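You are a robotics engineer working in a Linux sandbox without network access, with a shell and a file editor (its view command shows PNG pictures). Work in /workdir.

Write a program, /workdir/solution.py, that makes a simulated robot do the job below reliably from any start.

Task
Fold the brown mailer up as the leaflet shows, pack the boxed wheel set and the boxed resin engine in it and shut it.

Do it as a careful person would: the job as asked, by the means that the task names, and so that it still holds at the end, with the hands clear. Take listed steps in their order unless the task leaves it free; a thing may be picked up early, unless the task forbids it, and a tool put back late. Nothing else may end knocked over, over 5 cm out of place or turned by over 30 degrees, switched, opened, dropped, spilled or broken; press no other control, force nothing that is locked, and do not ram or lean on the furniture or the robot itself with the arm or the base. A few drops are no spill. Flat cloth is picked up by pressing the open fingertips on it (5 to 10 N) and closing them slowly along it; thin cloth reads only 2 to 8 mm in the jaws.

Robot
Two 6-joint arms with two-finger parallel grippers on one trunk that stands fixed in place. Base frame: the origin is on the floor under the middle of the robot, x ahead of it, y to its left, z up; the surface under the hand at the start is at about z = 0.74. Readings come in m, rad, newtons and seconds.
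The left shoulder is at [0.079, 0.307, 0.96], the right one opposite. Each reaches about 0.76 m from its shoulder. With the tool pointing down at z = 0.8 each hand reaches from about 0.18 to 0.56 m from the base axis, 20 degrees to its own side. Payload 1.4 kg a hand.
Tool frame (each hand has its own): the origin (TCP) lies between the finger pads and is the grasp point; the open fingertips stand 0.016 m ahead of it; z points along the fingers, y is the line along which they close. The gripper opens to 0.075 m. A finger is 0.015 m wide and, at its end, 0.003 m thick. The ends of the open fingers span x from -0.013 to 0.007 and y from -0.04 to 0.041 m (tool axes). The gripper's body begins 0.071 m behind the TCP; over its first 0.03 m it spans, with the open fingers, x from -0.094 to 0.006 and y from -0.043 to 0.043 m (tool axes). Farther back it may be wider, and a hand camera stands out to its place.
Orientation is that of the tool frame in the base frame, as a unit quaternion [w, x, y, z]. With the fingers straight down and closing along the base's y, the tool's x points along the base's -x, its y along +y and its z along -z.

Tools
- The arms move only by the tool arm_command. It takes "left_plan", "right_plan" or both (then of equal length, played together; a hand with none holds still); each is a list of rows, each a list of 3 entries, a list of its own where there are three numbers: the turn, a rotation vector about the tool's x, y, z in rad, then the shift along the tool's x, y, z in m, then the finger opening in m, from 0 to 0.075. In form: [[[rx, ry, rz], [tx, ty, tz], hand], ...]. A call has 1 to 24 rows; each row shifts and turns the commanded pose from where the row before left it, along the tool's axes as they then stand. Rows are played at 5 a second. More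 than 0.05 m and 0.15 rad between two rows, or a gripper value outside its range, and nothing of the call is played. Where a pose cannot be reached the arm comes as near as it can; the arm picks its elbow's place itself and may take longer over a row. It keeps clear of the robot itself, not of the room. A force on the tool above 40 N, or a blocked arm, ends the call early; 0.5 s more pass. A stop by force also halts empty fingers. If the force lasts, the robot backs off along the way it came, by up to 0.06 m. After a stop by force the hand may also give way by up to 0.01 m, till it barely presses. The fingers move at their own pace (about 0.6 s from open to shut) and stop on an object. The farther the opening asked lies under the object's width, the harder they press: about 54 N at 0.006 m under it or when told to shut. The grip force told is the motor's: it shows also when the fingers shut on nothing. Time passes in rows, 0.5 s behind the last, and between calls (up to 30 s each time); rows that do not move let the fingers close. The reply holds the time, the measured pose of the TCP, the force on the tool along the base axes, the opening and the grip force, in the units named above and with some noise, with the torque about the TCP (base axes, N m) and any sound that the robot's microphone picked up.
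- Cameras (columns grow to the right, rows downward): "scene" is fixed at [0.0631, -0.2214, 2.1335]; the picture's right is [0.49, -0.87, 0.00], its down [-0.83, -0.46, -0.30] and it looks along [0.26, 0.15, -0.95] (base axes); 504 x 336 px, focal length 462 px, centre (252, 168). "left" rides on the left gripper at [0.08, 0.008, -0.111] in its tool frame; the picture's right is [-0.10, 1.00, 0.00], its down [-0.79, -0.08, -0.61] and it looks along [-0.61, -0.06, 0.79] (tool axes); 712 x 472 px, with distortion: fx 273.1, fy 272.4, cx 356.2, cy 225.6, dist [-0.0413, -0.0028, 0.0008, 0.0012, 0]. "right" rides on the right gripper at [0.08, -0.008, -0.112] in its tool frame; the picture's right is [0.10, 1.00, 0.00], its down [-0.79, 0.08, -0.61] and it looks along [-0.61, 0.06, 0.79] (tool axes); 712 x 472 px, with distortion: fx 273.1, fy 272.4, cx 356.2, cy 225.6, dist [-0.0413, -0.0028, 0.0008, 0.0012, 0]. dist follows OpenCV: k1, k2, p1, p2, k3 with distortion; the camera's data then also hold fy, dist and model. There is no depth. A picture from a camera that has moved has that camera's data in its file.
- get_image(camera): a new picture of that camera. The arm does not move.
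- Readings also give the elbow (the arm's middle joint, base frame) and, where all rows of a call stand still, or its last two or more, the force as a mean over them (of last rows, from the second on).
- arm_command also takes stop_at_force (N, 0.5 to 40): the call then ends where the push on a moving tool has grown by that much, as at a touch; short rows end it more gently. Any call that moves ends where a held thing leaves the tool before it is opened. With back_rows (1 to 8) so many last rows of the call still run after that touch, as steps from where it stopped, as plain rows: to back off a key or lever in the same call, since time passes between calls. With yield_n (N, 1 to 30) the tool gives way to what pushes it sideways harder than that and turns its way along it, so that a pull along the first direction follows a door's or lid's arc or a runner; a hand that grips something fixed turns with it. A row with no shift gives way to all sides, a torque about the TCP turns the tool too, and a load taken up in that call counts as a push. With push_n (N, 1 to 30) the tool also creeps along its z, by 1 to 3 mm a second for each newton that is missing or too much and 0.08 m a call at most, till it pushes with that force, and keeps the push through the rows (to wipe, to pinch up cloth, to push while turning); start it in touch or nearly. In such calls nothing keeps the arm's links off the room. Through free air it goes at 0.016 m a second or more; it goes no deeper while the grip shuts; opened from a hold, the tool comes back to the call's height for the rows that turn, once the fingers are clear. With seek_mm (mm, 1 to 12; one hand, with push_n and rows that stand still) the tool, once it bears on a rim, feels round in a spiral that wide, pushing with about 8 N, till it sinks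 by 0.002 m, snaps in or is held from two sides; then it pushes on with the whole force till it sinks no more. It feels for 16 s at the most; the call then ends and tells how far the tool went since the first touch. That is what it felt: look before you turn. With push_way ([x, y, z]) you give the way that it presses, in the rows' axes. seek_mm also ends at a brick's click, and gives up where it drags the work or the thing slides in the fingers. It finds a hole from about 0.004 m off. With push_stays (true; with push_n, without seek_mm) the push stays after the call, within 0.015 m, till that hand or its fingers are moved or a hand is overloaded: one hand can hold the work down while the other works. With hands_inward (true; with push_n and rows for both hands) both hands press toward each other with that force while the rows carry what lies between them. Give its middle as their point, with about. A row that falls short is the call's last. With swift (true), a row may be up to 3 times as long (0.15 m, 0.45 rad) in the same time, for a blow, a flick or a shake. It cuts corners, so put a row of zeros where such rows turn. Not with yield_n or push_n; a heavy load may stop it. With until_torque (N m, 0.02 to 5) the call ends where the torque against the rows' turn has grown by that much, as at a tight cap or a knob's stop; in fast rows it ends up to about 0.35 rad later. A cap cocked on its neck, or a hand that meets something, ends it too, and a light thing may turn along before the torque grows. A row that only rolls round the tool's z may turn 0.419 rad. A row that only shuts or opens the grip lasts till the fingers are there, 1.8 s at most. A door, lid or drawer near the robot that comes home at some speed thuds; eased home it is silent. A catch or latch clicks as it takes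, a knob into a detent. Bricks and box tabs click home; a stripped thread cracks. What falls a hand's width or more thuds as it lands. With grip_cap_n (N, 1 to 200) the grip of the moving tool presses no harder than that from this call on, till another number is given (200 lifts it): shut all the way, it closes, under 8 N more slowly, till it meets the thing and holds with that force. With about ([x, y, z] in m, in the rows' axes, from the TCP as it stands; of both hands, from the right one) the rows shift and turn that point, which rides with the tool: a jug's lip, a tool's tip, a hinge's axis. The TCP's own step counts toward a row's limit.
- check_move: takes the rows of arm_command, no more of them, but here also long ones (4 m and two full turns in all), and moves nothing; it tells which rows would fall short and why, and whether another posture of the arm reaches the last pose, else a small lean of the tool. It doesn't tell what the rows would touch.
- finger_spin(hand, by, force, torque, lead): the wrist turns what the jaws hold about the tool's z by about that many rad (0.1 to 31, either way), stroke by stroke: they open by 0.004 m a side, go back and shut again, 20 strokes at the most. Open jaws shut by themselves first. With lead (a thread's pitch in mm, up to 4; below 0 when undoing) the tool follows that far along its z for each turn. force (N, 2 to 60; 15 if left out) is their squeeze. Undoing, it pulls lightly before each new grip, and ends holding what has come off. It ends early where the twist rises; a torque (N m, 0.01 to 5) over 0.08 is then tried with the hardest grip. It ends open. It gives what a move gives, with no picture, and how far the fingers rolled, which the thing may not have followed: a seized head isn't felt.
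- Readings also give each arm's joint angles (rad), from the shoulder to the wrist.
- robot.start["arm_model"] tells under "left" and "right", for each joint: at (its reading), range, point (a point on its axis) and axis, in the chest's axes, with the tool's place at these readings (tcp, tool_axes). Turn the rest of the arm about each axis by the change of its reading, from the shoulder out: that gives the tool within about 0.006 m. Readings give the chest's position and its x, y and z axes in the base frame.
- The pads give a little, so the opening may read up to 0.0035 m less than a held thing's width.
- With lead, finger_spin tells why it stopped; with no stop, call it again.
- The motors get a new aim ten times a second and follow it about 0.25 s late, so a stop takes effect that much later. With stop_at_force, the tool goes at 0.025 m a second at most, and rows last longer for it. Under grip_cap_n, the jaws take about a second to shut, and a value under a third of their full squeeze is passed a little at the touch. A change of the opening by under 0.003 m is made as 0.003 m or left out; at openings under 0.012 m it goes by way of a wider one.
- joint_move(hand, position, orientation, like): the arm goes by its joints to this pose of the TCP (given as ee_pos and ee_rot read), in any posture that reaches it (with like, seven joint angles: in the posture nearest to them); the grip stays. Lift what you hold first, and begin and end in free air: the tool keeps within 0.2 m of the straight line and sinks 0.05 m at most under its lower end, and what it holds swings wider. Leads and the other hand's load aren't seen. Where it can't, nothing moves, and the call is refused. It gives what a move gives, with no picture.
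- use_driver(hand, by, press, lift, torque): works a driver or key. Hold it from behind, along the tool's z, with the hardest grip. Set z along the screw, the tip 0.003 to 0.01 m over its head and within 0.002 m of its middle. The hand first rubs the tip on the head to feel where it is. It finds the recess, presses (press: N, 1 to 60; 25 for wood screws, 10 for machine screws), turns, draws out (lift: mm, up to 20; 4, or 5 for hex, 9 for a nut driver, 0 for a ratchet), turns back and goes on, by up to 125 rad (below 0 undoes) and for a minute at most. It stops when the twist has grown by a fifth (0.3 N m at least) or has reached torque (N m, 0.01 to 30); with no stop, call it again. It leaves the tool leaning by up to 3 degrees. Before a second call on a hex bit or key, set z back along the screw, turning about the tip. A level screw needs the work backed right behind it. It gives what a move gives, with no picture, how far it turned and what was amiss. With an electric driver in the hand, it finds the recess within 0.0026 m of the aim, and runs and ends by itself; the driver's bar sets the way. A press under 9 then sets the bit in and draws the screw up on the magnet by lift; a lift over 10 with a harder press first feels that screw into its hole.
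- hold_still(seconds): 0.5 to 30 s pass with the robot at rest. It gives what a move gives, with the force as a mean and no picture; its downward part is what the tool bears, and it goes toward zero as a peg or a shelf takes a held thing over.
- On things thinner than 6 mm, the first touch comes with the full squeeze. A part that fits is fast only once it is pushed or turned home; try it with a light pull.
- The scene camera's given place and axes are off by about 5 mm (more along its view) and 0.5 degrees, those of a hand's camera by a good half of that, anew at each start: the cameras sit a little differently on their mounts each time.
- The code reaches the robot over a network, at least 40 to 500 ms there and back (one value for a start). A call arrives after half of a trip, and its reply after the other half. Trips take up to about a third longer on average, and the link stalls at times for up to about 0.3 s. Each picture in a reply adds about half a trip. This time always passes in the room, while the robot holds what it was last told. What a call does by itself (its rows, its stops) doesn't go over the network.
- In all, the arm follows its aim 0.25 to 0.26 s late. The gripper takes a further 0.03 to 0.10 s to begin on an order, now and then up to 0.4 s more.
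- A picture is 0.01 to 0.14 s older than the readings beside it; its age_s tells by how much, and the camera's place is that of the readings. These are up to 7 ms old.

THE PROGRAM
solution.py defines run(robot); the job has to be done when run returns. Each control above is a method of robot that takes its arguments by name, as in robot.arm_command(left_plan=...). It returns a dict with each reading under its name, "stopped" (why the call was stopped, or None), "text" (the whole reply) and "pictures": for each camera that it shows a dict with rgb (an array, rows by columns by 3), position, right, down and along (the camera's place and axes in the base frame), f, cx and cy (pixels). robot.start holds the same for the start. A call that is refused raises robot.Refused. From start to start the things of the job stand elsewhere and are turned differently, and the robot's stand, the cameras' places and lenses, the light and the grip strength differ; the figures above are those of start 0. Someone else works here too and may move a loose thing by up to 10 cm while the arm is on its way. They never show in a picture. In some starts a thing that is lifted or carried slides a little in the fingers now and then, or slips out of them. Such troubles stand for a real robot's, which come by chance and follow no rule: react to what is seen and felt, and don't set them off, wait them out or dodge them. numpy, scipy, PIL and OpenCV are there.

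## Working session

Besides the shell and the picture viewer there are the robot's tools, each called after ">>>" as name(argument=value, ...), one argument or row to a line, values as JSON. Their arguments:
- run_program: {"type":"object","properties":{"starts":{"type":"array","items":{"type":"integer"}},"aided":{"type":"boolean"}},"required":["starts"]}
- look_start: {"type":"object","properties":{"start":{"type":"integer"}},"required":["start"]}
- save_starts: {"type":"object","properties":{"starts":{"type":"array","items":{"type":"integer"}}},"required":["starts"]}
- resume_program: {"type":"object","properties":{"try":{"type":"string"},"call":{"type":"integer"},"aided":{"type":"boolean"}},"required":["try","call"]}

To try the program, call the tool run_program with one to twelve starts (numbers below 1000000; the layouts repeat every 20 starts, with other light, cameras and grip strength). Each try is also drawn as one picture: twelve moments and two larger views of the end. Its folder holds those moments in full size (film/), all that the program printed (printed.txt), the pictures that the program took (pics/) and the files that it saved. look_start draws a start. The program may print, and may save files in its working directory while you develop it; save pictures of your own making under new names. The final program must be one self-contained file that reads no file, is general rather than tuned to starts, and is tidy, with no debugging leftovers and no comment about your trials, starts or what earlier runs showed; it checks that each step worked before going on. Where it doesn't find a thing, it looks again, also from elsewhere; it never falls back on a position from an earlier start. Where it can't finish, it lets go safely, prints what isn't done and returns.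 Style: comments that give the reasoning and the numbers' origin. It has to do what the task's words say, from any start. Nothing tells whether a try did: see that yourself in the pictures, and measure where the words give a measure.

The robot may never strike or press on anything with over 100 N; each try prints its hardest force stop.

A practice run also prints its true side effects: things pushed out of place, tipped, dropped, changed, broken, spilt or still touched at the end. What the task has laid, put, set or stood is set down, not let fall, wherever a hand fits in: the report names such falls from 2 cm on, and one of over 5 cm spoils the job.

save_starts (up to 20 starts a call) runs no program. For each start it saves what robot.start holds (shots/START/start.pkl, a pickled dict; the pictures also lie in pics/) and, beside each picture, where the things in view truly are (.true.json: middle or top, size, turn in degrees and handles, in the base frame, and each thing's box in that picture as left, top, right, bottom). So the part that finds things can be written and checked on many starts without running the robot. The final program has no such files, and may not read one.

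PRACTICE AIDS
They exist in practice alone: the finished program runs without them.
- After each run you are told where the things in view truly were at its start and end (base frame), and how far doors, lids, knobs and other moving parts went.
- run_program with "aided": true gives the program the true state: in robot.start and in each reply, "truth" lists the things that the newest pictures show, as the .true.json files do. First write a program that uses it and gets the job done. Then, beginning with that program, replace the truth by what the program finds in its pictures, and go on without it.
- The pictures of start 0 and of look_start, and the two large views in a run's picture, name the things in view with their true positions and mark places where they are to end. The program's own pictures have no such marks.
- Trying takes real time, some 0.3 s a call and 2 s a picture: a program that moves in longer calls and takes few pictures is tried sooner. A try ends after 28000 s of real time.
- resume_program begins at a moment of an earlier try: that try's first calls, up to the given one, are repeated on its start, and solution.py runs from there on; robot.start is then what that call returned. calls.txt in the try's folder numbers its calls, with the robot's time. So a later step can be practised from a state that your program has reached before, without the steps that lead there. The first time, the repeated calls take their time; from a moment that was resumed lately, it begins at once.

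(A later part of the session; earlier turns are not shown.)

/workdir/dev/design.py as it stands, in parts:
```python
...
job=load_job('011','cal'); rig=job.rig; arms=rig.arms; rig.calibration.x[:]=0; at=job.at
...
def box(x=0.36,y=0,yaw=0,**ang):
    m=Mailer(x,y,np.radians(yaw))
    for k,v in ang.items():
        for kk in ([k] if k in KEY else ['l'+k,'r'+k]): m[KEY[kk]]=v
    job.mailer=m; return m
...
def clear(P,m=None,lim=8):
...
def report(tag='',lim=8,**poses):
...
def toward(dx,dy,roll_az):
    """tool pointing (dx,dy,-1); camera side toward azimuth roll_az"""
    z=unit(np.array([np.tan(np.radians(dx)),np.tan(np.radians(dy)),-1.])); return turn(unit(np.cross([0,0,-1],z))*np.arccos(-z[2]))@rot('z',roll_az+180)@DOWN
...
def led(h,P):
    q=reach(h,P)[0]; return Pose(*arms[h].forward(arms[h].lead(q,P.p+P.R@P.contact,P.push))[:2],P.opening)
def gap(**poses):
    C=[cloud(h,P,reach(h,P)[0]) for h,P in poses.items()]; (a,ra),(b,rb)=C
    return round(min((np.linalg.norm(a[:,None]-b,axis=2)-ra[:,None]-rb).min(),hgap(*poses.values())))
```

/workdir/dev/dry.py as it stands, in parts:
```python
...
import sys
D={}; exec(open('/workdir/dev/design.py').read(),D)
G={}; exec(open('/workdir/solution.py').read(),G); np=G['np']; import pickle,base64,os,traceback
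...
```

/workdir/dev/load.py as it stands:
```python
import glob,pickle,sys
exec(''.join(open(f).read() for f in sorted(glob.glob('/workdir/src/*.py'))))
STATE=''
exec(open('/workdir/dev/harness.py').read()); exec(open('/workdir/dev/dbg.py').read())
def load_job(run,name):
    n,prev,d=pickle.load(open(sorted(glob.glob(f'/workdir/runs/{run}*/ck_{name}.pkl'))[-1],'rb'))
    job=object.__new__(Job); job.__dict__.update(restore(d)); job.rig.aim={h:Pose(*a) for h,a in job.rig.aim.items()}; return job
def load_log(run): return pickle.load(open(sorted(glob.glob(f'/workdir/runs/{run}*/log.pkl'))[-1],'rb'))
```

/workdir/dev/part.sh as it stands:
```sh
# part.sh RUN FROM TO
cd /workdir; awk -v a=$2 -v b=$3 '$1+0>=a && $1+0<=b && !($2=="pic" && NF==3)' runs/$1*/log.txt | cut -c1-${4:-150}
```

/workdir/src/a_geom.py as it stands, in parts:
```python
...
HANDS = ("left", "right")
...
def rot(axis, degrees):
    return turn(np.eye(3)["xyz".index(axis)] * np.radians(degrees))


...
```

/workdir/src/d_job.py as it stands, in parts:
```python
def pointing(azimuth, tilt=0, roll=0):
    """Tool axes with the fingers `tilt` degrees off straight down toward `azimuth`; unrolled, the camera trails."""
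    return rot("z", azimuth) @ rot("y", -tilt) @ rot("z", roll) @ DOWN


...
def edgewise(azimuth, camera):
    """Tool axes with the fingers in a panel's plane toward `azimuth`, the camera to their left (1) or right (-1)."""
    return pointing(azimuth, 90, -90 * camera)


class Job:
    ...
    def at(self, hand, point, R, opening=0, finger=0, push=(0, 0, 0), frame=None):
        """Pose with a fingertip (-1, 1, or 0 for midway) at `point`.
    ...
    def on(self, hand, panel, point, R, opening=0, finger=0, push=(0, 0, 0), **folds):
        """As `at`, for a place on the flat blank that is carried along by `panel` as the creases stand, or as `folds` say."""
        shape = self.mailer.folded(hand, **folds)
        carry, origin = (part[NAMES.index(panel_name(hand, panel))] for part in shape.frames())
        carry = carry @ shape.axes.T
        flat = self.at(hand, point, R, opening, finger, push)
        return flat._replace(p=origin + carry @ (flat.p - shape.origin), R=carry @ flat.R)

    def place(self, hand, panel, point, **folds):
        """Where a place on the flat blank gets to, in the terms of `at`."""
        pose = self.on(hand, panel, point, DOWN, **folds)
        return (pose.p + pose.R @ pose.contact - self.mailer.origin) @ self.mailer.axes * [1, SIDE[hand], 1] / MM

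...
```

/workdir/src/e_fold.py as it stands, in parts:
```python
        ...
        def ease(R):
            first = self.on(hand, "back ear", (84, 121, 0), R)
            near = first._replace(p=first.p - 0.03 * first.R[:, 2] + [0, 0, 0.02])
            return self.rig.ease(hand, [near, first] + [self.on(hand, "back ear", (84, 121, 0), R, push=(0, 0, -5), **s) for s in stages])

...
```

>>> run_program(
  starts=[21,22,26,29,34,35],
  aided=true,
)

```text
start 21: the program ran to its end; ended at 945 s after 470 calls; force stops 0; side effects: none; picture: runs/092_start21/film.png
truly, at the start (base frame, m): brown mailer middle [0.407, -0.007, 0.741], turned -82.0 degrees; boxed wheel set middle [0.63, 0.296, 0.749], turned 58.0 degrees; brown mailer inside top [0.411, -0.006, 0.743], turned -82.0 degrees; boxed resin engine middle [0.651, -0.251, 0.749], turned -89.0 degrees; brown mailer right inner wall middle [0.434, -0.199, 0.741], turned to 0.0 degrees (shut 90.0, open 0.0); brown mailer left inner wall middle [0.381, 0.185, 0.741], turned to 0.0 degrees (shut 90.0, open 0.0); brown mailer right front ear middle [0.337, -0.133, 0.741], turned to -0.0 degrees (shut 90.0, open 0.0); brown mailer right wall top middle [0.429, -0.165, 0.741], turned to 0.0 degrees (shut 90.0, open 0.0); brown mailer left wall top middle [0.385, 0.152, 0.741], turned to 0.0 degrees (shut 90.0, open 0.0); brown mailer right outer wall middle [0.424, -0.131, 0.741], turned to -0.0 degrees (shut 90.0, open 0.0)
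truly, at the end (base frame, m): brown mailer middle [0.399, -0.007, 0.741], turned -81.0 degrees; boxed wheel set middle [0.451, 0.343, 0.749], turned 59.0 degrees; brown mailer inside top [0.403, -0.006, 0.743], turned -81.0 degrees; boxed resin engine middle [0.457, -0.351, 0.749], turned -90.0 degrees; brown mailer right inner wall middle [0.422, -0.145, 0.828], turned to 26.3 degrees (shut 90.0, open 0.0); brown mailer left inner wall middle [0.378, 0.118, 0.812], turned to 64.6 degrees (shut 90.0, open 0.0); brown mailer left wall top middle [0.375, 0.135, 0.785], turned to 23.8 degrees (shut 90.0, open 0.0); brown mailer right wall top middle [0.421, -0.138, 0.795], turned to 0.9 degrees (shut 90.0, open 0.0); brown mailer left lid wing middle [0.486, 0.113, 0.849], turned to 18.2 degrees (shut 90.0, open 0.0); brown mailer right front ear middle [0.374, -0.107, 0.777], turned to 80.1 degrees (shut 90.0, open 0.0); brown mailer left front ear middle [0.34, 0.085, 0.777], turned to 67.1 degrees (shut 90.0, open 0.0); brown mailer left outer wall middle [0.38, 0.109, 0.762], turned to 39.2 degrees (shut 90.0, open 0.0); brown mailer left back ear middle [0.431, 0.102, 0.778], turned to 60.5 degrees (shut 90.0, open 0.0); brown mailer right outer wall middle [0.417, -0.118, 0.767], turned to 53.4 degrees (shut 90.0, open 0.0); brown mailer right lid wing middle [0.521, -0.092, 0.849], turned to 15.8 degrees (shut 90.0, open 0.0); brown mailer right back ear middle [0.46, -0.092, 0.779], turned to 80.1 degrees (shut 90.0, open 0.0)
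truly, parts that move: brown mailer right inner wall turns from 90 (shut) to 0 (open) degrees: 0 at the start, -0.1 to 57.5 on the way, 26.3 at the end; brown mailer left inner wall turns from 90 (shut) to 0 (open) degrees: 0 at the start, 0 to 141.1 on the way, 64.6 at the end; brown mailer right front ear turns from 90 (shut) to 0 (open) degrees: -0 at the start, -12.4 to 148.9 on the way, 80.1 at the end; brown mailer right wall top turns from 90 (shut) to 0 (open) degrees: 0 at the start, -1.7 to 9.4 on the way, 0.9 at the end; brown mailer left wall top turns from 90 (shut) to 0 (open) degrees: 0 at the start, -1.5 to 78.7 on the way, 23.8 at the end; brown mailer right outer wall turns from 90 (shut) to 0 (open) degrees: -0 at the start, -0.3 to 109.7 on the way, 53.4 at the end; brown mailer left front ear turns from 90 (shut) to 0 (open) degrees: -0 at the start, -12.4 to 115.6 on the way, 67.1 at the end; brown mailer left outer wall turns from 90 (shut) to 0 (open) degrees: -0 at the start, -0.1 to 93.8 on the way, 39.2 at the end
EXC

start 22: the program ran to its end; ended at 578 s after 291 calls; force stops 0; side effects: none; picture: runs/092_start22/film.png
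truly, at the start (base frame, m): brown mailer middle [0.264, -0.011, 0.741], turned -114.0 degrees; boxed wheel set middle [0.441, 0.213, 0.749], turned 124.0 degrees; brown mailer inside top [0.267, -0.012, 0.743], turned -114.0 degrees; boxed resin engine middle [0.524, -0.29, 0.749], turned 24.0 degrees; folded blue t-shirt middle [0.51, 0.603, 0.771], turned -89.0 degrees; folded blue t-shirt middle [0.513, 0.607, 0.75], turned -91.0 degrees; brown mailer left inner wall middle [0.343, 0.167, 0.741], turned to 0.0 degrees (shut 90.0, open 0.0); brown mailer left wall top middle [0.329, 0.135, 0.741], turned to 0.0 degrees (shut 90.0, open 0.0); brown mailer left front ear middle [0.231, 0.13, 0.741], turned to -0.0 degrees (shut 90.0, open 0.0); brown mailer right lid wing middle [0.38, -0.178, 0.741], turned to 0.0 degrees (shut 90.0, open 0.0); brown mailer right inner wall middle [0.184, -0.188, 0.741], turned to 0.0 degrees (shut 90.0, open 0.0); brown mailer left outer wall middle [0.315, 0.103, 0.741], turned to -0.0 degrees (shut 90.0, open 0.0); brown mailer right back ear middle [0.296, -0.151, 0.741], turned to 0.0 degrees (shut 90.0, open 0.0)
truly, at the end (base frame, m): brown mailer middle [0.412, -0.004, 0.742], turned -81.0 degrees; boxed wheel set middle [0.459, 0.345, 0.749], turned 125.0 degrees; brown mailer inside top [0.416, -0.003, 0.743], turned -81.0 degrees; boxed resin engine middle [0.452, -0.346, 0.749], turned 24.0 degrees; brown mailer right front ear middle [0.354, -0.13, 0.763], turned to 0.6 degrees (shut 90.0, open 0.0); brown mailer left front ear middle [0.318, 0.098, 0.764], turned to 1.4 degrees (shut 90.0, open 0.0); brown mailer left inner wall middle [0.383, 0.185, 0.754], turned to 21.4 degrees (shut 90.0, open 0.0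); brown mailer left wall top middle [0.388, 0.154, 0.742], turned to 1.3 degrees (shut 90.0, open 0.0); brown mailer left outer wall middle [0.393, 0.12, 0.742], turned to -0.0 degrees (shut 90.0, open 0.0); brown mailer left back ear middle [0.463, 0.111, 0.775], turned to 50.5 degrees (shut 90.0, open 0.0); brown mailer right inner wall middle [0.442, -0.193, 0.754], turned to 21.5 degrees (shut 90.0, open 0.0); brown mailer front wall middle [0.335, -0.016, 0.764], turned to 45.8 degrees (shut 90.0, open 0.0); brown mailer right outer wall middle [0.432, -0.127, 0.742], turned to 0.5 degrees (shut 90.0, open 0.0); brown mailer right wall top middle [0.437, -0.162, 0.742], turned to 0.0 degrees (shut 90.0, open 0.0); brown mailer right back ear middle [0.509, -0.105, 0.76], turned to 0.0 degrees (shut 90.0, open 0.0); brown mailer left lid wing middle [0.544, 0.123, 0.814], turned to -1.3 degrees (shut 90.0, open 0.0)
truly, parts that move: brown mailer left inner wall turns from 90 (shut) to 0 (open) degrees: 0 at the start, -0.1 to 57.8 on the way, 21.4 at the end; brown mailer left wall top turns from 90 (shut) to 0 (open) degrees: 0 at the start, -0.6 to 1.9 on the way, 1.3 at the end; brown mailer left front ear turns from 90 (shut) to 0 (open) degrees: -0 at the start, -0.7 to 1.4 on the way, 1.4 at the end; brown mailer right lid wing turns from 90 (shut) to 0 (open) degrees: 0 at the start, 0 to 0.1 on the way, 0.1 at the end; brown mailer right inner wall turns from 90 (shut) to 0 (open) degrees: 0 at the start, 0 to 57.8 on the way, 21.5 at the end; brown mailer left outer wall turns from 90 (shut) to 0 (open) degrees: -0 at the start, -0.1 to 0.8 on the way, -0 at the end; brown mailer right back ear turns from 90 (shut) to 0 (open) degrees: 0 at the start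, 0 to 0.1 on the way, 0 at the end; brown mailer right wall top turns from 90 (shut) to 0 (open) degrees: 0 at the start, -1.1 to 0.4 on the way, 0 at the end
EXC

start 26: the program ran to its end; ended at 1042 s after 526 calls; force stops 0; side effects: none; picture: runs/092_start26/film.png
truly, at the start (base frame, m): brown mailer middle [0.309, 0.083, 0.741], turned -72.0 degrees; boxed wheel set middle [0.522, 0.329, 0.749], turned -111.0 degrees; brown mailer inside top [0.312, 0.084, 0.743], turned -72.0 degrees; boxed resin engine middle [0.491, -0.198, 0.749], turned -38.0 degrees; brown mailer left inner wall middle [0.247, 0.267, 0.741], turned to 0.0 degrees (shut 90.0, open 0.0); brown mailer left wall top middle [0.258, 0.235, 0.741], turned to 0.0 degrees (shut 90.0, open 0.0); brown mailer left outer wall middle [0.269, 0.202, 0.741], turned to -0.0 degrees (shut 90.0, open 0.0); brown mailer left back ear middle [0.354, 0.219, 0.741], turned to 0.0 degrees (shut 90.0, open 0.0); brown mailer right inner wall middle [0.37, -0.101, 0.741], turned to 0.0 degrees (shut 90.0, open 0.0); folded blue t-shirt middle [0.51, 0.703, 0.771], turned -89.0 degrees; brown mailer left lid wing middle [0.441, 0.238, 0.741], turned to 0.0 degrees (shut 90.0, open 0.0); brown mailer left front ear middle [0.19, 0.165, 0.741], turned to -0.0 degrees (shut 90.0, open 0.0); folded blue t-shirt middle [0.513, 0.707, 0.75], turned -91.0 degrees; brown mailer right wall top middle [0.359, -0.069, 0.741], turned to 0.0 degrees (shut 90.0, open 0.0); brown mailer right front ear middle [0.263, -0.054, 0.741], turned to -0.0 degrees (shut 90.0, open 0.0)
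truly, at the end (base frame, m): brown mailer middle [0.422, 0.05, 0.741], turned -97.0 degrees; boxed wheel set middle [0.522, 0.329, 0.749], turned -111.0 degrees; brown mailer inside top [0.426, 0.049, 0.743], turned -97.0 degrees; boxed resin engine middle [0.445, -0.349, 0.749], turned -39.0 degrees; brown mailer left lid wing middle [0.482, 0.147, 0.86], turned to 18.3 degrees (shut 90.0, open 0.0); brown mailer left wall top middle [0.433, 0.139, 0.805], turned to 78.4 degrees (shut 90.0, open 0.0); brown mailer tuck flap middle [0.477, 0.043, 0.942], turned to -0.5 degrees (shut 90.0, open 0.0); brown mailer right lid wing middle [0.444, -0.032, 0.86], turned to 98.4 degrees (shut 90.0, open 0.0); brown mailer right wall top middle [0.407, -0.069, 0.803], turned to 9.5 degrees (shut 90.0, open 0.0); brown mailer right inner wall middle [0.411, -0.039, 0.806], turned to 103.0 degrees (shut 90.0, open 0.0); brown mailer lid middle [0.477, 0.043, 0.859], turned to -1.1 degrees (shut 90.0, open 0.0); brown mailer left inner wall middle [0.432, 0.136, 0.775], turned to 100.8 degrees (shut 90.0, open 0.0); brown mailer left outer wall middle [0.433, 0.143, 0.773], turned to 89.7 degrees (shut 90.0, open 0.0); brown mailer right front ear middle [0.379, -0.037, 0.772], turned to 87.1 degrees (shut 90.0, open 0.0); brown mailer right outer wall middle [0.409, -0.056, 0.77], turned to 66.0 degrees (shut 90.0, open 0.0); brown mailer front wall middle [0.365, 0.057, 0.773], turned to 88.3 degrees (shut 90.0, open 0.0)
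truly, parts that move: brown mailer left inner wall turns from 90 (shut) to 0 (open) degrees: 0 at the start, 0 to 140.8 on the way, 100.8 at the end; brown mailer left wall top turns from 90 (shut) to 0 (open) degrees: 0 at the start, -1.2 to 80.2 on the way, 78.4 at the end; brown mailer left outer wall turns from 90 (shut) to 0 (open) degrees: -0 at the start, -0.1 to 94 on the way, 89.7 at the end; brown mailer left back ear turns from 90 (shut) to 0 (open) degrees: 0 at the start, -8.9 to 115.4 on the way, 89.5 at the end; brown mailer right inner wall turns from 90 (shut) to 0 (open) degrees: 0 at the start, 0 to 130 on the way, 103 at the end; brown mailer left lid wing turns from 90 (shut) to 0 (open) degrees: 0 at the start, -12.6 to 33.4 on the way, 18.3 at the end; brown mailer left front ear turns from 90 (shut) to 0 (open) degrees: -0 at the start, -15.7 to 114.5 on the way, 89.5 at the end; brown mailer right wall top turns from 90 (shut) to 0 (open) degrees: 0 at the start, -9.8 to 56.6 on the way, 9.5 at the end
EXC

start 29: the program ran to its end; ended at 566 s after 302 calls; force stops 0; side effects: none; picture: runs/092_start29/film.png
truly, at the start (base frame, m): brown mailer middle [0.282, 0.094, 0.741], turned -76.0 degrees; boxed wheel set middle [0.381, 0.3, 0.749], turned 38.0 degrees; brown mailer inside top [0.286, 0.095, 0.743], turned -76.0 degrees; boxed resin engine middle [0.423, -0.276, 0.749], turned 128.0 degrees; brown mailer right wall top middle [0.319, -0.062, 0.741], turned to 0.0 degrees (shut 90.0, open 0.0); brown mailer right front ear middle [0.224, -0.038, 0.741], turned to -0.0 degrees (shut 90.0, open 0.0); brown mailer right outer wall middle [0.311, -0.028, 0.741], turned to -0.0 degrees (shut 90.0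, open 0.0); brown mailer right inner wall middle [0.327, -0.095, 0.741], turned to 0.0 degrees (shut 90.0, open 0.0); brown mailer right back ear middle [0.393, 0.002, 0.741], turned to 0.0 degrees (shut 90.0, open 0.0); brown mailer front wall middle [0.196, 0.073, 0.741], turned to 0.0 degrees (shut 90.0, open 0.0); brown mailer left outer wall middle [0.252, 0.215, 0.741], turned to -0.0 degrees (shut 90.0, open 0.0); brown mailer left back ear middle [0.339, 0.226, 0.741], turned to 0.0 degrees (shut 90.0, open 0.0); brown mailer left wall top middle [0.244, 0.249, 0.741], turned to 0.0 degrees (shut 90.0, open 0.0); brown mailer left front ear middle [0.171, 0.185, 0.741], turned to -0.0 degrees (shut 90.0, open 0.0); brown mailer left inner wall middle [0.236, 0.283, 0.741], turned to 0.0 degrees (shut 90.0, open 0.0); brown mailer back wall middle [0.367, 0.114, 0.741], turned to -0.0 degrees (shut 90.0, open 0.0)
truly, at the end (base frame, m): brown mailer middle [0.421, -0.004, 0.742], turned -78.0 degrees; boxed wheel set middle [0.496, 0.348, 0.749], turned 38.0 degrees; brown mailer inside top [0.425, -0.004, 0.743], turned -78.0 degrees; boxed resin engine middle [0.453, -0.345, 0.749], turned 128.0 degrees; brown mailer left front ear middle [0.322, 0.092, 0.764], turned to 1.4 degrees (shut 90.0, open 0.0); brown mailer right front ear middle [0.37, -0.133, 0.764], turned to 0.7 degrees (shut 90.0, open 0.0); brown mailer left inner wall middle [0.381, 0.183, 0.753], turned to 20.7 degrees (shut 90.0, open 0.0); brown mailer left wall top middle [0.387, 0.152, 0.742], turned to 1.3 degrees (shut 90.0, open 0.0); brown mailer left outer wall middle [0.395, 0.118, 0.741], turned to -0.0 degrees (shut 90.0, open 0.0); brown mailer left back ear middle [0.465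, 0.114, 0.775], turned to 48.2 degrees (shut 90.0, open 0.0); brown mailer front wall middle [0.345, -0.021, 0.764], turned to 47.3 degrees (shut 90.0, open 0.0); brown mailer right inner wall middle [0.461, -0.192, 0.754], turned to 23.6 degrees (shut 90.0, open 0.0); brown mailer right outer wall middle [0.447, -0.127, 0.741], turned to -0.0 degrees (shut 90.0, open 0.0); brown mailer right wall top middle [0.454, -0.161, 0.742], turned to 0.1 degrees (shut 90.0, open 0.0); brown mailer left lid wing middle [0.543, 0.129, 0.817], turned to -1.3 degrees (shut 90.0, open 0.0); brown mailer right back ear middle [0.523, -0.1, 0.761], turned to 0.0 degrees (shut 90.0, open 0.0)
truly, parts that move: brown mailer right wall top turns from 90 (shut) to 0 (open) degrees: 0 at the start, -0.3 to 1.8 on the way, 0.1 at the end; brown mailer right front ear turns from 90 (shut) to 0 (open) degrees: -0 at the start, -0 to 0.7 on the way, 0.7 at the end; brown mailer right outer wall turns from 90 (shut) to 0 (open) degrees: -0 at the start, -0.2 to 0.5 on the way, -0 at the end; brown mailer right inner wall turns from 90 (shut) to 0 (open) degrees: 0 at the start, -0.2 to 58 on the way, 23.6 at the end; brown mailer right back ear turns from 90 (shut) to 0 (open) degrees: 0 at the start, 0 to 0 on the way, 0 at the end; brown mailer front wall turns from 90 (shut) to 0 (open) degrees: 0 at the start, 0 to 81.6 on the way, 47.3 at the end; brown mailer left outer wall turns from 90 (shut) to 0 (open) degrees: -0 at the start, -0.1 to 0.6 on the way, -0 at the end; brown mailer left back ear turns from 90 (shut) to 0 (open) degrees: 0 at the start, 0 to 111.9 on the way, 48.2 at the end
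EXC

start 34: the program ran to its end; ended at 964 s after 507 calls; force stops 0; side effects: none; picture: runs/092_start34/film.png
truly, at the start (base frame, m): brown mailer middle [0.253, -0.026, 0.741], turned -116.0 degrees; boxed wheel set middle [0.446, 0.226, 0.749], turned -135.0 degrees; brown mailer inside top [0.256, -0.028, 0.743], turned -116.0 degrees; boxed resin engine middle [0.469, -0.28, 0.749], turned -44.0 degrees; folded blue t-shirt middle [0.46, 0.703, 0.771], turned -89.0 degrees; folded blue t-shirt middle [0.463, 0.707, 0.75], turned -91.0 degrees; brown mailer right inner wall middle [0.167, -0.2, 0.741], turned to 0.0 degrees (shut 90.0, open 0.0); brown mailer right lid wing middle [0.363, -0.198, 0.741], turned to 0.0 degrees (shut 90.0, open 0.0); brown mailer right back ear middle [0.279, -0.168, 0.741], turned to 0.0 degrees (shut 90.0, open 0.0); brown mailer right wall top middle [0.182, -0.17, 0.741], turned to 0.0 degrees (shut 90.0, open 0.0); brown mailer left inner wall middle [0.339, 0.148, 0.741], turned to 0.0 degrees (shut 90.0, open 0.0); brown mailer right outer wall middle [0.197, -0.138, 0.741], turned to -0.0 degrees (shut 90.0, open 0.0); brown mailer left wall top middle [0.323, 0.117, 0.741], turned to 0.0 degrees (shut 90.0, open 0.0)
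truly, at the end (base frame, m): brown mailer middle [0.416, -0.165, 0.741], turned -70.0 degrees; boxed wheel set middle [0.449, 0.347, 0.749], turned -135.0 degrees; brown mailer inside top [0.42, -0.164, 0.743], turned -70.0 degrees; boxed resin engine middle [0.445, -0.342, 0.749], turned -44.0 degrees; brown mailer right inner wall middle [0.466, -0.304, 0.823], turned to 26.6 degrees (shut 90.0, open 0.0); brown mailer left lid wing middle [0.463, -0.043, 0.858], turned to 43.9 degrees (shut 90.0, open 0.0); brown mailer left inner wall middle [0.363, -0.02, 0.789], turned to 68.8 degrees (shut 90.0, open 0.0); brown mailer right front ear middle [0.413, -0.265, 0.775], turned to 82.3 degrees (shut 90.0, open 0.0); brown mailer right wall top middle [0.463, -0.295, 0.791], turned to 0.8 degrees (shut 90.0, open 0.0); brown mailer right lid wing middle [0.542, -0.231, 0.853], turned to 13.0 degrees (shut 90.0, open 0.0); brown mailer front wall middle [0.358, -0.186, 0.772], turned to 81.8 degrees (shut 90.0, open 0.0); brown mailer lid middle [0.51, -0.131, 0.851], turned to -8.6 degrees (shut 90.0, open 0.0); brown mailer right outer wall middle [0.455, -0.273, 0.765], turned to 47.8 degrees (shut 90.0, open 0.0); brown mailer left wall top middle [0.362, -0.016, 0.757], turned to 20.8 degrees (shut 90.0, open 0.0); brown mailer right back ear middle [0.488, -0.24, 0.778], turned to 78.2 degrees (shut 90.0, open 0.0); brown mailer tuck flap middle [0.546, -0.118, 0.924], turned to -0.7 degrees (shut 90.0, open 0.0)
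truly, parts that move: brown mailer right inner wall turns from 90 (shut) to 0 (open) degrees: 0 at the start, 0 to 58.3 on the way, 26.6 at the end; brown mailer right lid wing turns from 90 (shut) to 0 (open) degrees: 0 at the start, -24.2 to 38 on the way, 13 at the end; brown mailer right back ear turns from 90 (shut) to 0 (open) degrees: 0 at the start, -4 to 139.2 on the way, 78.2 at the end; brown mailer right wall top turns from 90 (shut) to 0 (open) degrees: 0 at the start, -1 to 10.4 on the way, 0.8 at the end; brown mailer left inner wall turns from 90 (shut) to 0 (open) degrees: 0 at the start, 0 to 140.8 on the way, 68.8 at the end; brown mailer right outer wall turns from 90 (shut) to 0 (open) degrees: -0 at the start, -0.1 to 108.9 on the way, 47.8 at the end; brown mailer left wall top turns from 90 (shut) to 0 (open) degrees: 0 at the start, -1.2 to 78.9 on the way, 20.8 at the end; brown mailer left front ear turns from 90 (shut) to 0 (open) degrees: -0 at the start, -15 to 115.5 on the way, 59 at the end
EXC

start 35: the program ran to its end; ended at 990 s after 486 calls; force stops 0; side effects: none; picture: runs/092_start35/film.png
truly, at the start (base frame, m): brown mailer middle [0.307, 0.154, 0.741], turned -110.0 degrees; boxed wheel set middle [0.502, 0.341, 0.749], turned 119.0 degrees; brown mailer inside top [0.311, 0.152, 0.743], turned -110.0 degrees; boxed resin engine middle [0.457, -0.259, 0.749], turned 113.0 degrees; brown mailer left front ear middle [0.264, 0.291, 0.741], turned to -0.0 degrees (shut 90.0, open 0.0); brown mailer left inner wall middle [0.372, 0.336, 0.741], turned to 0.0 degrees (shut 90.0, open 0.0); brown mailer left wall top middle [0.361, 0.304, 0.741], turned to 0.0 degrees (shut 90.0, open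 0.0); brown mailer left outer wall middle [0.349, 0.271, 0.741], turned to -0.0 degrees (shut 90.0, open 0.0); brown mailer front wall middle [0.225, 0.183, 0.741], turned to 0.0 degrees (shut 90.0, open 0.0); brown mailer left back ear middle [0.427, 0.233, 0.741], turned to 0.0 degrees (shut 90.0, open 0.0); folded blue t-shirt middle [0.51, 0.753, 0.771], turned -89.0 degrees; folded blue t-shirt middle [0.513, 0.757, 0.75], turned -91.0 degrees
truly, at the end (base frame, m): brown mailer middle [0.402, -0.001, 0.741], turned -82.0 degrees; boxed wheel set middle [0.502, 0.341, 0.749], turned 119.0 degrees; brown mailer inside top [0.406, 0.0, 0.743], turned -82.0 degrees; boxed resin engine middle [0.452, -0.344, 0.749], turned 113.0 degrees; brown mailer right inner wall middle [0.421, -0.138, 0.829], turned to 26.2 degrees (shut 90.0, open 0.0); brown mailer left inner wall middle [0.381, 0.142, 0.791], turned to 65.3 degrees (shut 90.0, open 0.0); brown mailer left lid wing middle [0.482, 0.117, 0.853], turned to 12.9 degrees (shut 90.0, open 0.0); brown mailer right wall top middle [0.42, -0.131, 0.796], turned to 0.9 degrees (shut 90.0, open 0.0); brown mailer left front ear middle [0.347, 0.093, 0.776], turned to 64.5 degrees (shut 90.0, open 0.0); brown mailer right front ear middle [0.376, -0.1, 0.776], turned to 79.3 degrees (shut 90.0, open 0.0); brown mailer left wall top middle [0.38, 0.154, 0.761], turned to 36.7 degrees (shut 90.0, open 0.0); brown mailer right lid wing middle [0.51, -0.09, 0.854], turned to 17.7 degrees (shut 90.0, open 0.0); brown mailer left back ear middle [0.436, 0.111, 0.777], turned to 49.6 degrees (shut 90.0, open 0.0); brown mailer right outer wall middle [0.418, -0.111, 0.767], turned to 54.5 degrees (shut 90.0, open 0.0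); brown mailer left outer wall middle [0.384, 0.122, 0.75], turned to 15.5 degrees (shut 90.0, open 0.0); brown mailer right back ear middle [0.459, -0.087, 0.779], turned to 81.1 degrees (shut 90.0, open 0.0)
truly, parts that move: brown mailer left front ear turns from 90 (shut) to 0 (open) degrees: -0 at the start, -10.6 to 115 on the way, 64.5 at the end; brown mailer left inner wall turns from 90 (shut) to 0 (open) degrees: 0 at the start, 0 to 140.6 on the way, 65.3 at the end; brown mailer left wall top turns from 90 (shut) to 0 (open) degrees: 0 at the start, -1.4 to 79.4 on the way, 36.7 at the end; brown mailer left outer wall turns from 90 (shut) to 0 (open) degrees: -0 at the start, -0.1 to 96.7 on the way, 15.5 at the end; brown mailer front wall turns from 90 (shut) to 0 (open) degrees: 0 at the start, 0 to 141.6 on the way, 77.2 at the end; brown mailer left back ear turns from 90 (shut) to 0 (open) degrees: 0 at the start, -8.2 to 114.6 on the way, 49.6 at the end; brown mailer back wall turns from 90 (shut) to 0 (open) degrees: -0 at the start, -0.1 to 93.4 on the way, 68 at the end; brown mailer right outer wall turns from 90 (shut) to 0 (open) degrees: -0 at the start, -0.1 to 110.6 on the way, 54.5 at the end
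EXC
```

```bash
cd /workdir && for s in 26 29; do python3 dev/steps.py 092_start$s | cut -c1-170 | sed 's/ t=[0-9]*//; s/raise an ear back/ear/' ; done;  python3 dev/steps.py 092_start21 3 | cut -c1-300; n=$(grep "STEP.*roll" runs/092_start21/log.txt | head -1 | cut -d' ' -f2); sh dev/part.sh 092_start21 $((n+20)) $((n+56)) 150
```

```text
02:56:04
== 092_start26
69 ear: (322,3,1,3,0)lbe20
79 ear: [lost 84] (322,3,1,2,0)lbe38
90 ear: (324,0,1,2,0)lbe60
103 raise back: (319,7,0,2,0)B28
114 raise back: (312,14,0,0,0)B43 lbe54
138 lift left side: (369,-1,1,-3,0)li20
148 lift right side: (369,-2,1,-3,0)ri23
158 tip front up: (371,-2,0,-3,0)F17
168 tip front up: (373,-2,0,-2,0)F32
178 stand front up: (407,-11,1,9,0)F41
208 stand front up: (417,-10,1,13,0)
247 stand front up: (390,-5,1,4,0)F82
269 fold left front ear: (391,-5,1,3,0)lfe65
283 fold right front ear: (391,-5,1,3,0)rfe66
297 stand back up: (389,-4,1,4,0)B77 lbe65 lw33 rw16
326 fold right back ear: (390,-5,1,3,0)lw25 rbe65
340 raise right side: (390,-6,0,3,0)F71 B67 rfe70 ro47
354 raise left side: (391,-5,0,2,0)lfe69 lo48
368 bend right side in: (392,-5,0,2,0)F65 B57 lfe64 rfe85 rbe82 ro61 ri28
379 roll left side ears: (392,-6,0,2,0)lfe97 lbe96 lo93 lt11 li55 (393,-8,0,2,0)F90 lfe90 lbe91 (394,-24,3,-1,1)B90 L-4 lt41 li129 lw6 rbe87 ro54 [click 418] (400,-
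425 roll right side ears: (397,29,0,2,0)ro77 rt6 ri11 rw85 (401,95,0,0,0)ro69 [{'stopped': 'stopped in row 6 (right hand): the arm was blocked (forea 450] !a move e
463 roll right side ears: (407,6,0,-7,0)rfe90 rbe90 ro90 rt17 ri49 rw166 (415,24,1,-7,0)rt40 ri130 rw145 (413,22,0,-9,0)ro66 rt32 ri80 rw98
509 roll right side ears: (409,20,0,-7,0)ro73 ri77 !the inner wall jams (422,50,0,-7,0)ro66 rt10 ri103 END , 'raise Failure(what)')] Failure('roll the right side o
02:56:04
== 092_start29
68 ear: (295,21,1,1,0)lbe21
78 ear: (295,21,1,0,0)lbe38
88 ear: (295,19,1,0,0)lbe62
101 raise back: (291,25,0,-1,0)B28
112 raise back: (284,29,0,-4,0)B43 lbe52
145 lift left side: (375,7,1,-3,0)li20
155 lift right side: (375,7,1,-3,0)ri24
165 tip front up: (373,7,0,-4,0)F20
184 tip front up: (376,4,0,-2,0)F35
194 stand front up: (412,-5,1,10,0)F42
233 stand front up: (422,-5,1,13,0)F46
290 stand front up: (421,-4,1,12,0) END ), ('step', 'raise Failure(what)')] Failure('stand the front wall up')
02:56:04
== 092_start21
462 bring mailer reach t=930: (399,-7,0,9,0) END tep', 'raise Failure(what)')] Failure('bring the mailer within reach')
352  R 41,83,50|45,108,48 F-0.0,0.1,0.1 g26/0 ro=54 ri=26 
353  R 46,97,50 F-0.3,-0.3,0.1 g2/59 M=(396,-12,0,5,0) rbe=81 li=58 
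354  R 18,91,36 F2.0,-0.2,-7.2 g2/59 M=(397,-12,0,5,0) rbe=90 rfe=85 lbe=90 lw=8 B~90 
355  L 9,75,50|9,90,44 F0.4,-2.1,-4.6 g16/7 M=(400,-15,0,3,0) lt=9 li=141 lw=5 
356  L 12,75,54|11,88,51 F0.6,1.0,-7.2 g14/59 M=(402,-15,4,2,2) lt=18 li=138 lw=12 
357  R 20,87,37|19,113,36 F-0.0,-0.3,-0.2 g26/0 M=(397,-25,4,0,2) lt=20 rbe=87 lw=14 
358  R 6,82,101|4,108,101 F0.8,-0.1,-0.9 g26/0 M=(396,-25,3,0,2) li=137 lw=16 rbe=86 
359  L 12,55,56|12,68,54 F0.4,3.1,-5.7 g13/58 M=(398,-37,6,-1,3) lt=28 li=135 lw=36 L=-17 
360  R -61,145,198 F-0.3,0.2,1.0 M=(394,-30,6,1,4) lt=41 li=130 lw=32 F=87 B=88 L=-12 
361 pic left M=(394,-30,7,1,4) lt=42 li=129 
362 pic right M=(395,-30,7,2,4) lt=43 
363  R -3,-31,82|-3,-22,72 F0.1,-0.0,0.1 g14/0 M=(399,-29,8,5,4) lt=54 li=124 lw=25 L=-8 
364  R -2,-78,21|-2,-69,10 F0.3,-1.0,-0.7 g14/0 lt=55 li=123 
365  R -3,-79,14|-3,-70,4 F0.0,-0.2,-9.7 g13/0 M=(398,-28,5,4,3) lt=56 
366  R -3,-87,25|-3,-67,2 F0.4,-0.9,-10.5 g31/0 M=(400,-24,2,5,1) lt=57 li=122 lw=22 
367  L -13,96,84|-4,97,85 F-0.1,-0.0,0.3 g10/0 M=(400,-24,0,5,0) li=120 lt=59 lw=19 L=-9 
368  L -13,96,85|-5,96,85 F0.1,-0.2,-0.1 g8/0  
369  L -16,98,66|-8,98,66 F-0.1,-0.2,-9.5 g8/0 lt=60 li=119 
370  R -2,-88,27|-2,-64,2 F0.7,-2.8,-11.6 g35/0 lt=61 
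371  L -16,98,62|-9,98,62 F-0.4,-0.1,-22.8 g8/0 lt=78 li=102 B=83 L=-8 rbe=82 
372  R -2,-88,27|-2,-64,2 F0.6,-2.7,-11.5 g35/0  
373  L -18,100,60|-11,100,59 F-0.6,0.0,-25.9 g8/0 lt=79 rfe=84 
374  R -2,-88,28|-2,-63,2 F0.7,-2.9,-11.7 g36/0  
375  L -15,97,64|-8,97,64 F-0.1,-0.2,-7.6 g8/0 lt=78 
376  R -2,-88,28|-2,-63,2 F0.8,-3.1,-11.8 g36/0  
377  L -17,100,61|-10,100,61 F-0.4,-0.1,-24.5 g8/0  
378  R -1,-88,28|-2,-63,2 F0.8,-3.1,-11.7 g36/0  
379  L -19,102,57|-11,102,57 F-0.8,0.1,-27.7 g8/0  
380  L -17,101,61|-10,101,61 F-0.5,-0.1,-25.4 g8/0 lt=79 
381  L -16,100,121|-9,100,121 F-0.2,-0.1,-0.0 g8/0 li=103 lt=78 
382  R -4,-74,14|-4,-66,6 F0.7,-1.6,-1.5 g12/0 M=(400,-23,0,5,0) li=109 lt=70 F=86 
383  R -3,22,160|-3,30,151 F-0.1,-0.5,-0.5 g12/0 M=(399,-23,0,5,0) 
384  L -61,146,201 F0.3,-0.3,-0.8 R -60,146,200 F0.1,-0.3,-0.1  
387  L -62,443,183 F-0.0,-0.2,0.6  
388  R -9,47,14 F0.4,0.0,-0.2 g4/0  
```

```bash
cd /workdir && for r in "26 181" "26 250" "29 197" "21 x" "35 x" "34 x"; do set -- $r; n=$2; [ $n = x ] && n=$(( $(grep "STEP.*stand the front" runs/092_start$1/log.txt | head -1 | cut -d' ' -f2) + 3 )); echo "== $1"; sh dev/part.sh 092_start$1 $n $((n+4)) 120; done; echo; sh dev/part.sh 092_start26 297 314 150
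```

```text
== 26
181  L 8,152,2|38,152,2 F0.1,-0.6,-15.9 g30/0 M=(373,-2,1,-2,0) lt=0 
182  R -124,39,17|-89,42,23 F0.1,-0.1,-0.2 g36/0  
183  R -69,46,47|-33,48,51 F2.2,-0.8,0.5 g36/1 M=(389,-8,4,3,2) lt=1 lo=2 F=61 
184  R -35,44,1|1,46,3 F2.4,0.5,-2.6 g36/1 M=(401,-10,1,7,0) lt=0 F=77 lo=0 
185  R -35,44,1|1,46,3 F2.4,0.3,-2.7 g36/1  
== 26
250  L 9,152,2|39,152,1 F0.1,-0.6,-15.9 g30/0  
251  R -118,36,26|-82,39,33 F-0.1,-0.2,0.4 g36/0  
252  R -66,37,50|-29,39,54 F2.0,0.3,0.4 g36/1 M=(389,-5,1,4,0) F=81 
253  R -24,35,23|12,38,27 F3.8,-1.5,-14.1 g36/1 M=(390,-5,0,4,0) F=143 lfe=-14 rfe=-14 
254  R -24,35,23|12,38,27 F3.7,-1.4,-13.8 g36/1 F=144 lfe=-16 rfe=-16 
== 29
197  L 9,152,3|39,152,3 F0.1,-0.9,-16.5 g30/0 M=(376,3,1,-2,0) 
198  R -122,34,21|-87,37,28 F0.5,-0.9,-1.6 g36/0  
199  R -68,44,50|-32,46,54 F2.7,-0.9,-1.0 g36/0 M=(386,0,1,1,0) F=67 
200  R -36,50,-1|-0,51,2 F2.1,0.2,-1.9 g36/2 M=(400,-3,1,6,0) F=79 
201  R -36,50,-1|-0,51,2 F2.1,0.2,-1.9 g36/1  
== 21
184  L 7,151,1|37,151,0 F0.1,-0.3,-15.2 g30/0 M=(380,-5,1,0,0) lt=0 
185  R -122,37,19|-86,39,25 F-0.1,-0.1,-0.0 g36/0  
186  R -70,47,47|-34,49,50 F2.5,-1.0,0.1 g36/1 M=(394,-9,3,5,2) lt=2 lo=2 F=62 lfe=-1 B=40 
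187  R -38,46,0|-2,47,3 F2.5,0.3,-2.8 g36/2 M=(403,-9,1,8,0) lt=1 F=81 lo=0 
188  R -38,46,0|-2,47,3 F2.5,0.3,-2.8 g36/1  
== 35
190  L 9,152,1|39,152,2 F-0.1,-0.5,-15.5 g30/0 M=(378,1,1,-3,0) lt=0 
191  R -125,36,13|-90,38,20 F-0.6,0.8,1.8 g36/0  
192  R -71,47,46|-35,50,50 F3.0,-1.1,0.1 g36/1 M=(392,-3,3,2,2) lt=1 lo=2 F=59 lfe=-1 
193  R -40,48,-2|-4,50,0 F2.3,1.0,-0.8 g36/1 M=(399,-4,1,4,0) lo=0 F=80 
194  R -40,48,-2|-4,50,0 F2.3,1.0,-0.8 g36/1  
== 34
226  L 8,151,-0|38,151,-0 F0.1,0.0,-14.7 g30/0  
227  R -105,38,36|-69,40,43 F-0.2,-0.2,0.1 g37/0  
228  R -60,37,51|-23,39,56 F1.7,0.2,0.5 g37/0 F=85 
229  R -25,35,23|11,37,27 F3.9,-2.5,-14.9 g37/1 M=(371,4,0,-3,0) F=143 lfe=-14 rfe=-14 
230  R -25,35,23|11,37,27 F3.8,-2.4,-14.7 g37/1 F=144 lfe=-15 rfe=-15 

298  R -32,155,14|4,155,14 F0.5,-1.0,-1.0 g36/0  
299  R -35,157,-1|1,157,-2 F-0.2,-0.2,-14.4 g36/0  
300  L 63,126,85|73,146,72 F-0.0,-0.0,0.6 g26/0  
301  L 60,104,53|70,124,40 F0.1,-0.1,0.0 g26/0  
302  L 65,113,47 F0.1,0.5,0.2 g2/53  
303  L 49,130,32 F-0.8,2.6,-4.8 g2/53 M=(390,-5,1,3,0) lbe=-2 rw=-6 B~105 
304  L 32,129,25 F0.4,0.4,-6.5 g2/52 M=(389,-4,1,4,0) rt=1 lbe=-9 ro=-1 rbe=-4 lw=1 rw=-25 B~138 
305  L 32,129,25 F0.1,0.4,-6.5 g2/53  
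306  L 54,131,33 F0.1,-0.1,-4.7 g2/54 lbe=-1 ro=0 lw=0 rbe=-1 rw=39 B~91 
307  L 22,73,39 F0.9,-0.0,-5.9 g2/53 lbe=115 B=84 lw=33 
308  L 22,73,39 F0.8,0.1,-5.8 g2/53  
309  L 22,107,38 F1.6,-0.8,-3.6 g2/53 lbe=67 
310  L 15,96,38|25,118,38 F2.2,-1.2,-2.3 g24/0 lbe=65 B=77 
311  L 15,97,95|25,119,93 F2.0,-0.8,-1.7 g24/0  
312  R -34,154,59|2,154,59 F-0.2,0.6,0.0 g36/0 rw=16 
313  L -58,144,201 F0.3,-0.3,-0.6 R -60,145,200 F-0.4,0.1,0.5  
```

```bash
cd /workdir && cat > dev/d1.py <<'EOF'
exec(open('/workdir/dev/design.py').read())
print({k:v for k,v in load_log('087')[-1]['true'].items() if k in('lt','li','rt','ri','lo','ro')})
for x,y in((0.39,-0.02),(0.41,0.02)):
  box(x,y,0,F=88,B=88,fe=88,be=88,lo=90,lt=57,li=123,ro=45,ri=25)
  wall=90
  R=rot('x',-48)@pointing(0,24)
  prop=lambda y,z,o,d=0:at('right',(-3,-y,z),R,o,1,(0,0,-d))
  P=led('right',prop(wall-22,4,32,10))
  for X,dx,dy,cam in ((-24,20,1,190),(-24,20,0,215),(-24,20,0,230),(-24,14,0,230),(-24,20,-5,230),(-10,0,-4,90),(-20,8,-4,70)):
    Q=[at('left',(X,85,z),toward(dx,dy,cam),1,0,(0,0,-f)) for z,f in((85,0),(67,10),(65,24),(65,31))]
    print(dx,dy,cam,[gap(left=led('left',q),right=P) for q in Q],'ease %.0f'%rig.ease('left',Q),{k:round(v[0]) for k,v in clear(Q[2],lim=20).items() if k in('L','T','lw')})
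box(0.385,0,0,F=140,B=42,li=22,ri=22,lbe=55)
for yh,t in ((60,35),(65,40)):
  H=at('left',(28,yh,1),pointing(-90,t),4,0,(0,0,-22))
  for a,x in((30,-119),(100,-111),(145,-106)):
    job.mailer['front']=a; R=toward(12,-28,92); C=at('right',job.place('right','front',(x,35,-2)),R,36,-np.sign(R[0,1]),(0,0,-6*(a>140)))
    print(gap(left=led('left',H),right=led('right',C)),end=' '); report((yh,a),left=H,right=C)
for F in (62,90):
  box(0.39,0,0,F=F,B=70,fe=70,be=70,o=50,i=25)
  for h in HANDS[:1]:
    for cam in(1,-1): P=job.on(h,'front',(-104,28,0),edgewise(-15,cam),20); print('%.0f'%rig.ease(h,[P]),end=' '); report(cam,**{h:P})
EOF
python3 dev/d1.py | cut -c1-200
```

```text
{'rt': 92, 'ro': 90, 'ri': 87, 'li': 87, 'lt': 93, 'lo': 90}
20 1 190 [51, 46, 54, 54] ease 12 {'L': 12, 'T': 12, 'lw': 19}
20 0 215 [52, 48, 40, 58] ease 6 {}
20 0 230 [49, 47, 31, 37] ease 12 {}
14 0 230 [50, 50, 31, 32] ease 35 {'lw': 19}
20 -5 230 [50, 49, 38, 49] ease 7 {}
0 -4 90 [47, 29, 10, 3] ease 34 {}
8 -4 70 [44, 28, 11, 6] ease 45 {}
20 1 190 [53, 55, 55, 57] ease 28 {'L': 12, 'T': 12, 'lw': 19}
20 0 215 [52, 52, 42, 57] ease 23 {}
20 0 230 [52, 52, 32, 38] ease 28 {}
14 0 230 [51, 53, 35, 32] ease 35 {'lw': 19}
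20 -5 230 [53, 51, 37, 47] ease 25 {}
0 -4 90 [53, 34, 16, 9] ease 35 {}
8 -4 70 [49, 34, 18, 16] ease 41 {}
58 (60, 30) |L j5:57 table:-1(f+1@0) bot:-1(f+1@0) lbe:7(palm@80) |R j3:39 F:-1(f+1@-0) |gap 61 hg 46
59 (60, 100) |L j5:57 table:-1(f+1@0) bot:-1(f+1@0) lbe:7(palm@80) |R j3:52 F:0(f+1@0) |gap 40 hg 35
55 (60, 145) |L j5:57 table:-1(f+1@0) bot:-1(f+1@0) lbe:7(palm@80) |R j3:58 F:-1(f+1@0) |gap 26 hg 19
62 (65, 30) |L j5:52 table:-1(f+1@0) bot:-1(f+1@0) lbe:1(u+1@81) li:1(cam@116) |R j3:39 F:-1(f+1@-0) |gap 68 hg 47
62 (65, 100) |L j5:52 table:-1(f+1@0) bot:-1(f+1@0) lbe:1(u+1@81) li:1(cam@116) |R j3:52 F:0(f+1@0) |gap 52 hg 44
59 (65, 145) |L j5:52 table:-1(f+1@0) bot:-1(f+1@0) lbe:1(u+1@81) li:1(cam@116) |R j3:58 F:-1(f+1@0) |gap 38 hg 29
23 1 |L j3:43 
-30 -1 |L j6:-11 
50 1 |L j4:55 
-17 -1 |L j6:-6 li:5(palm@80)
```

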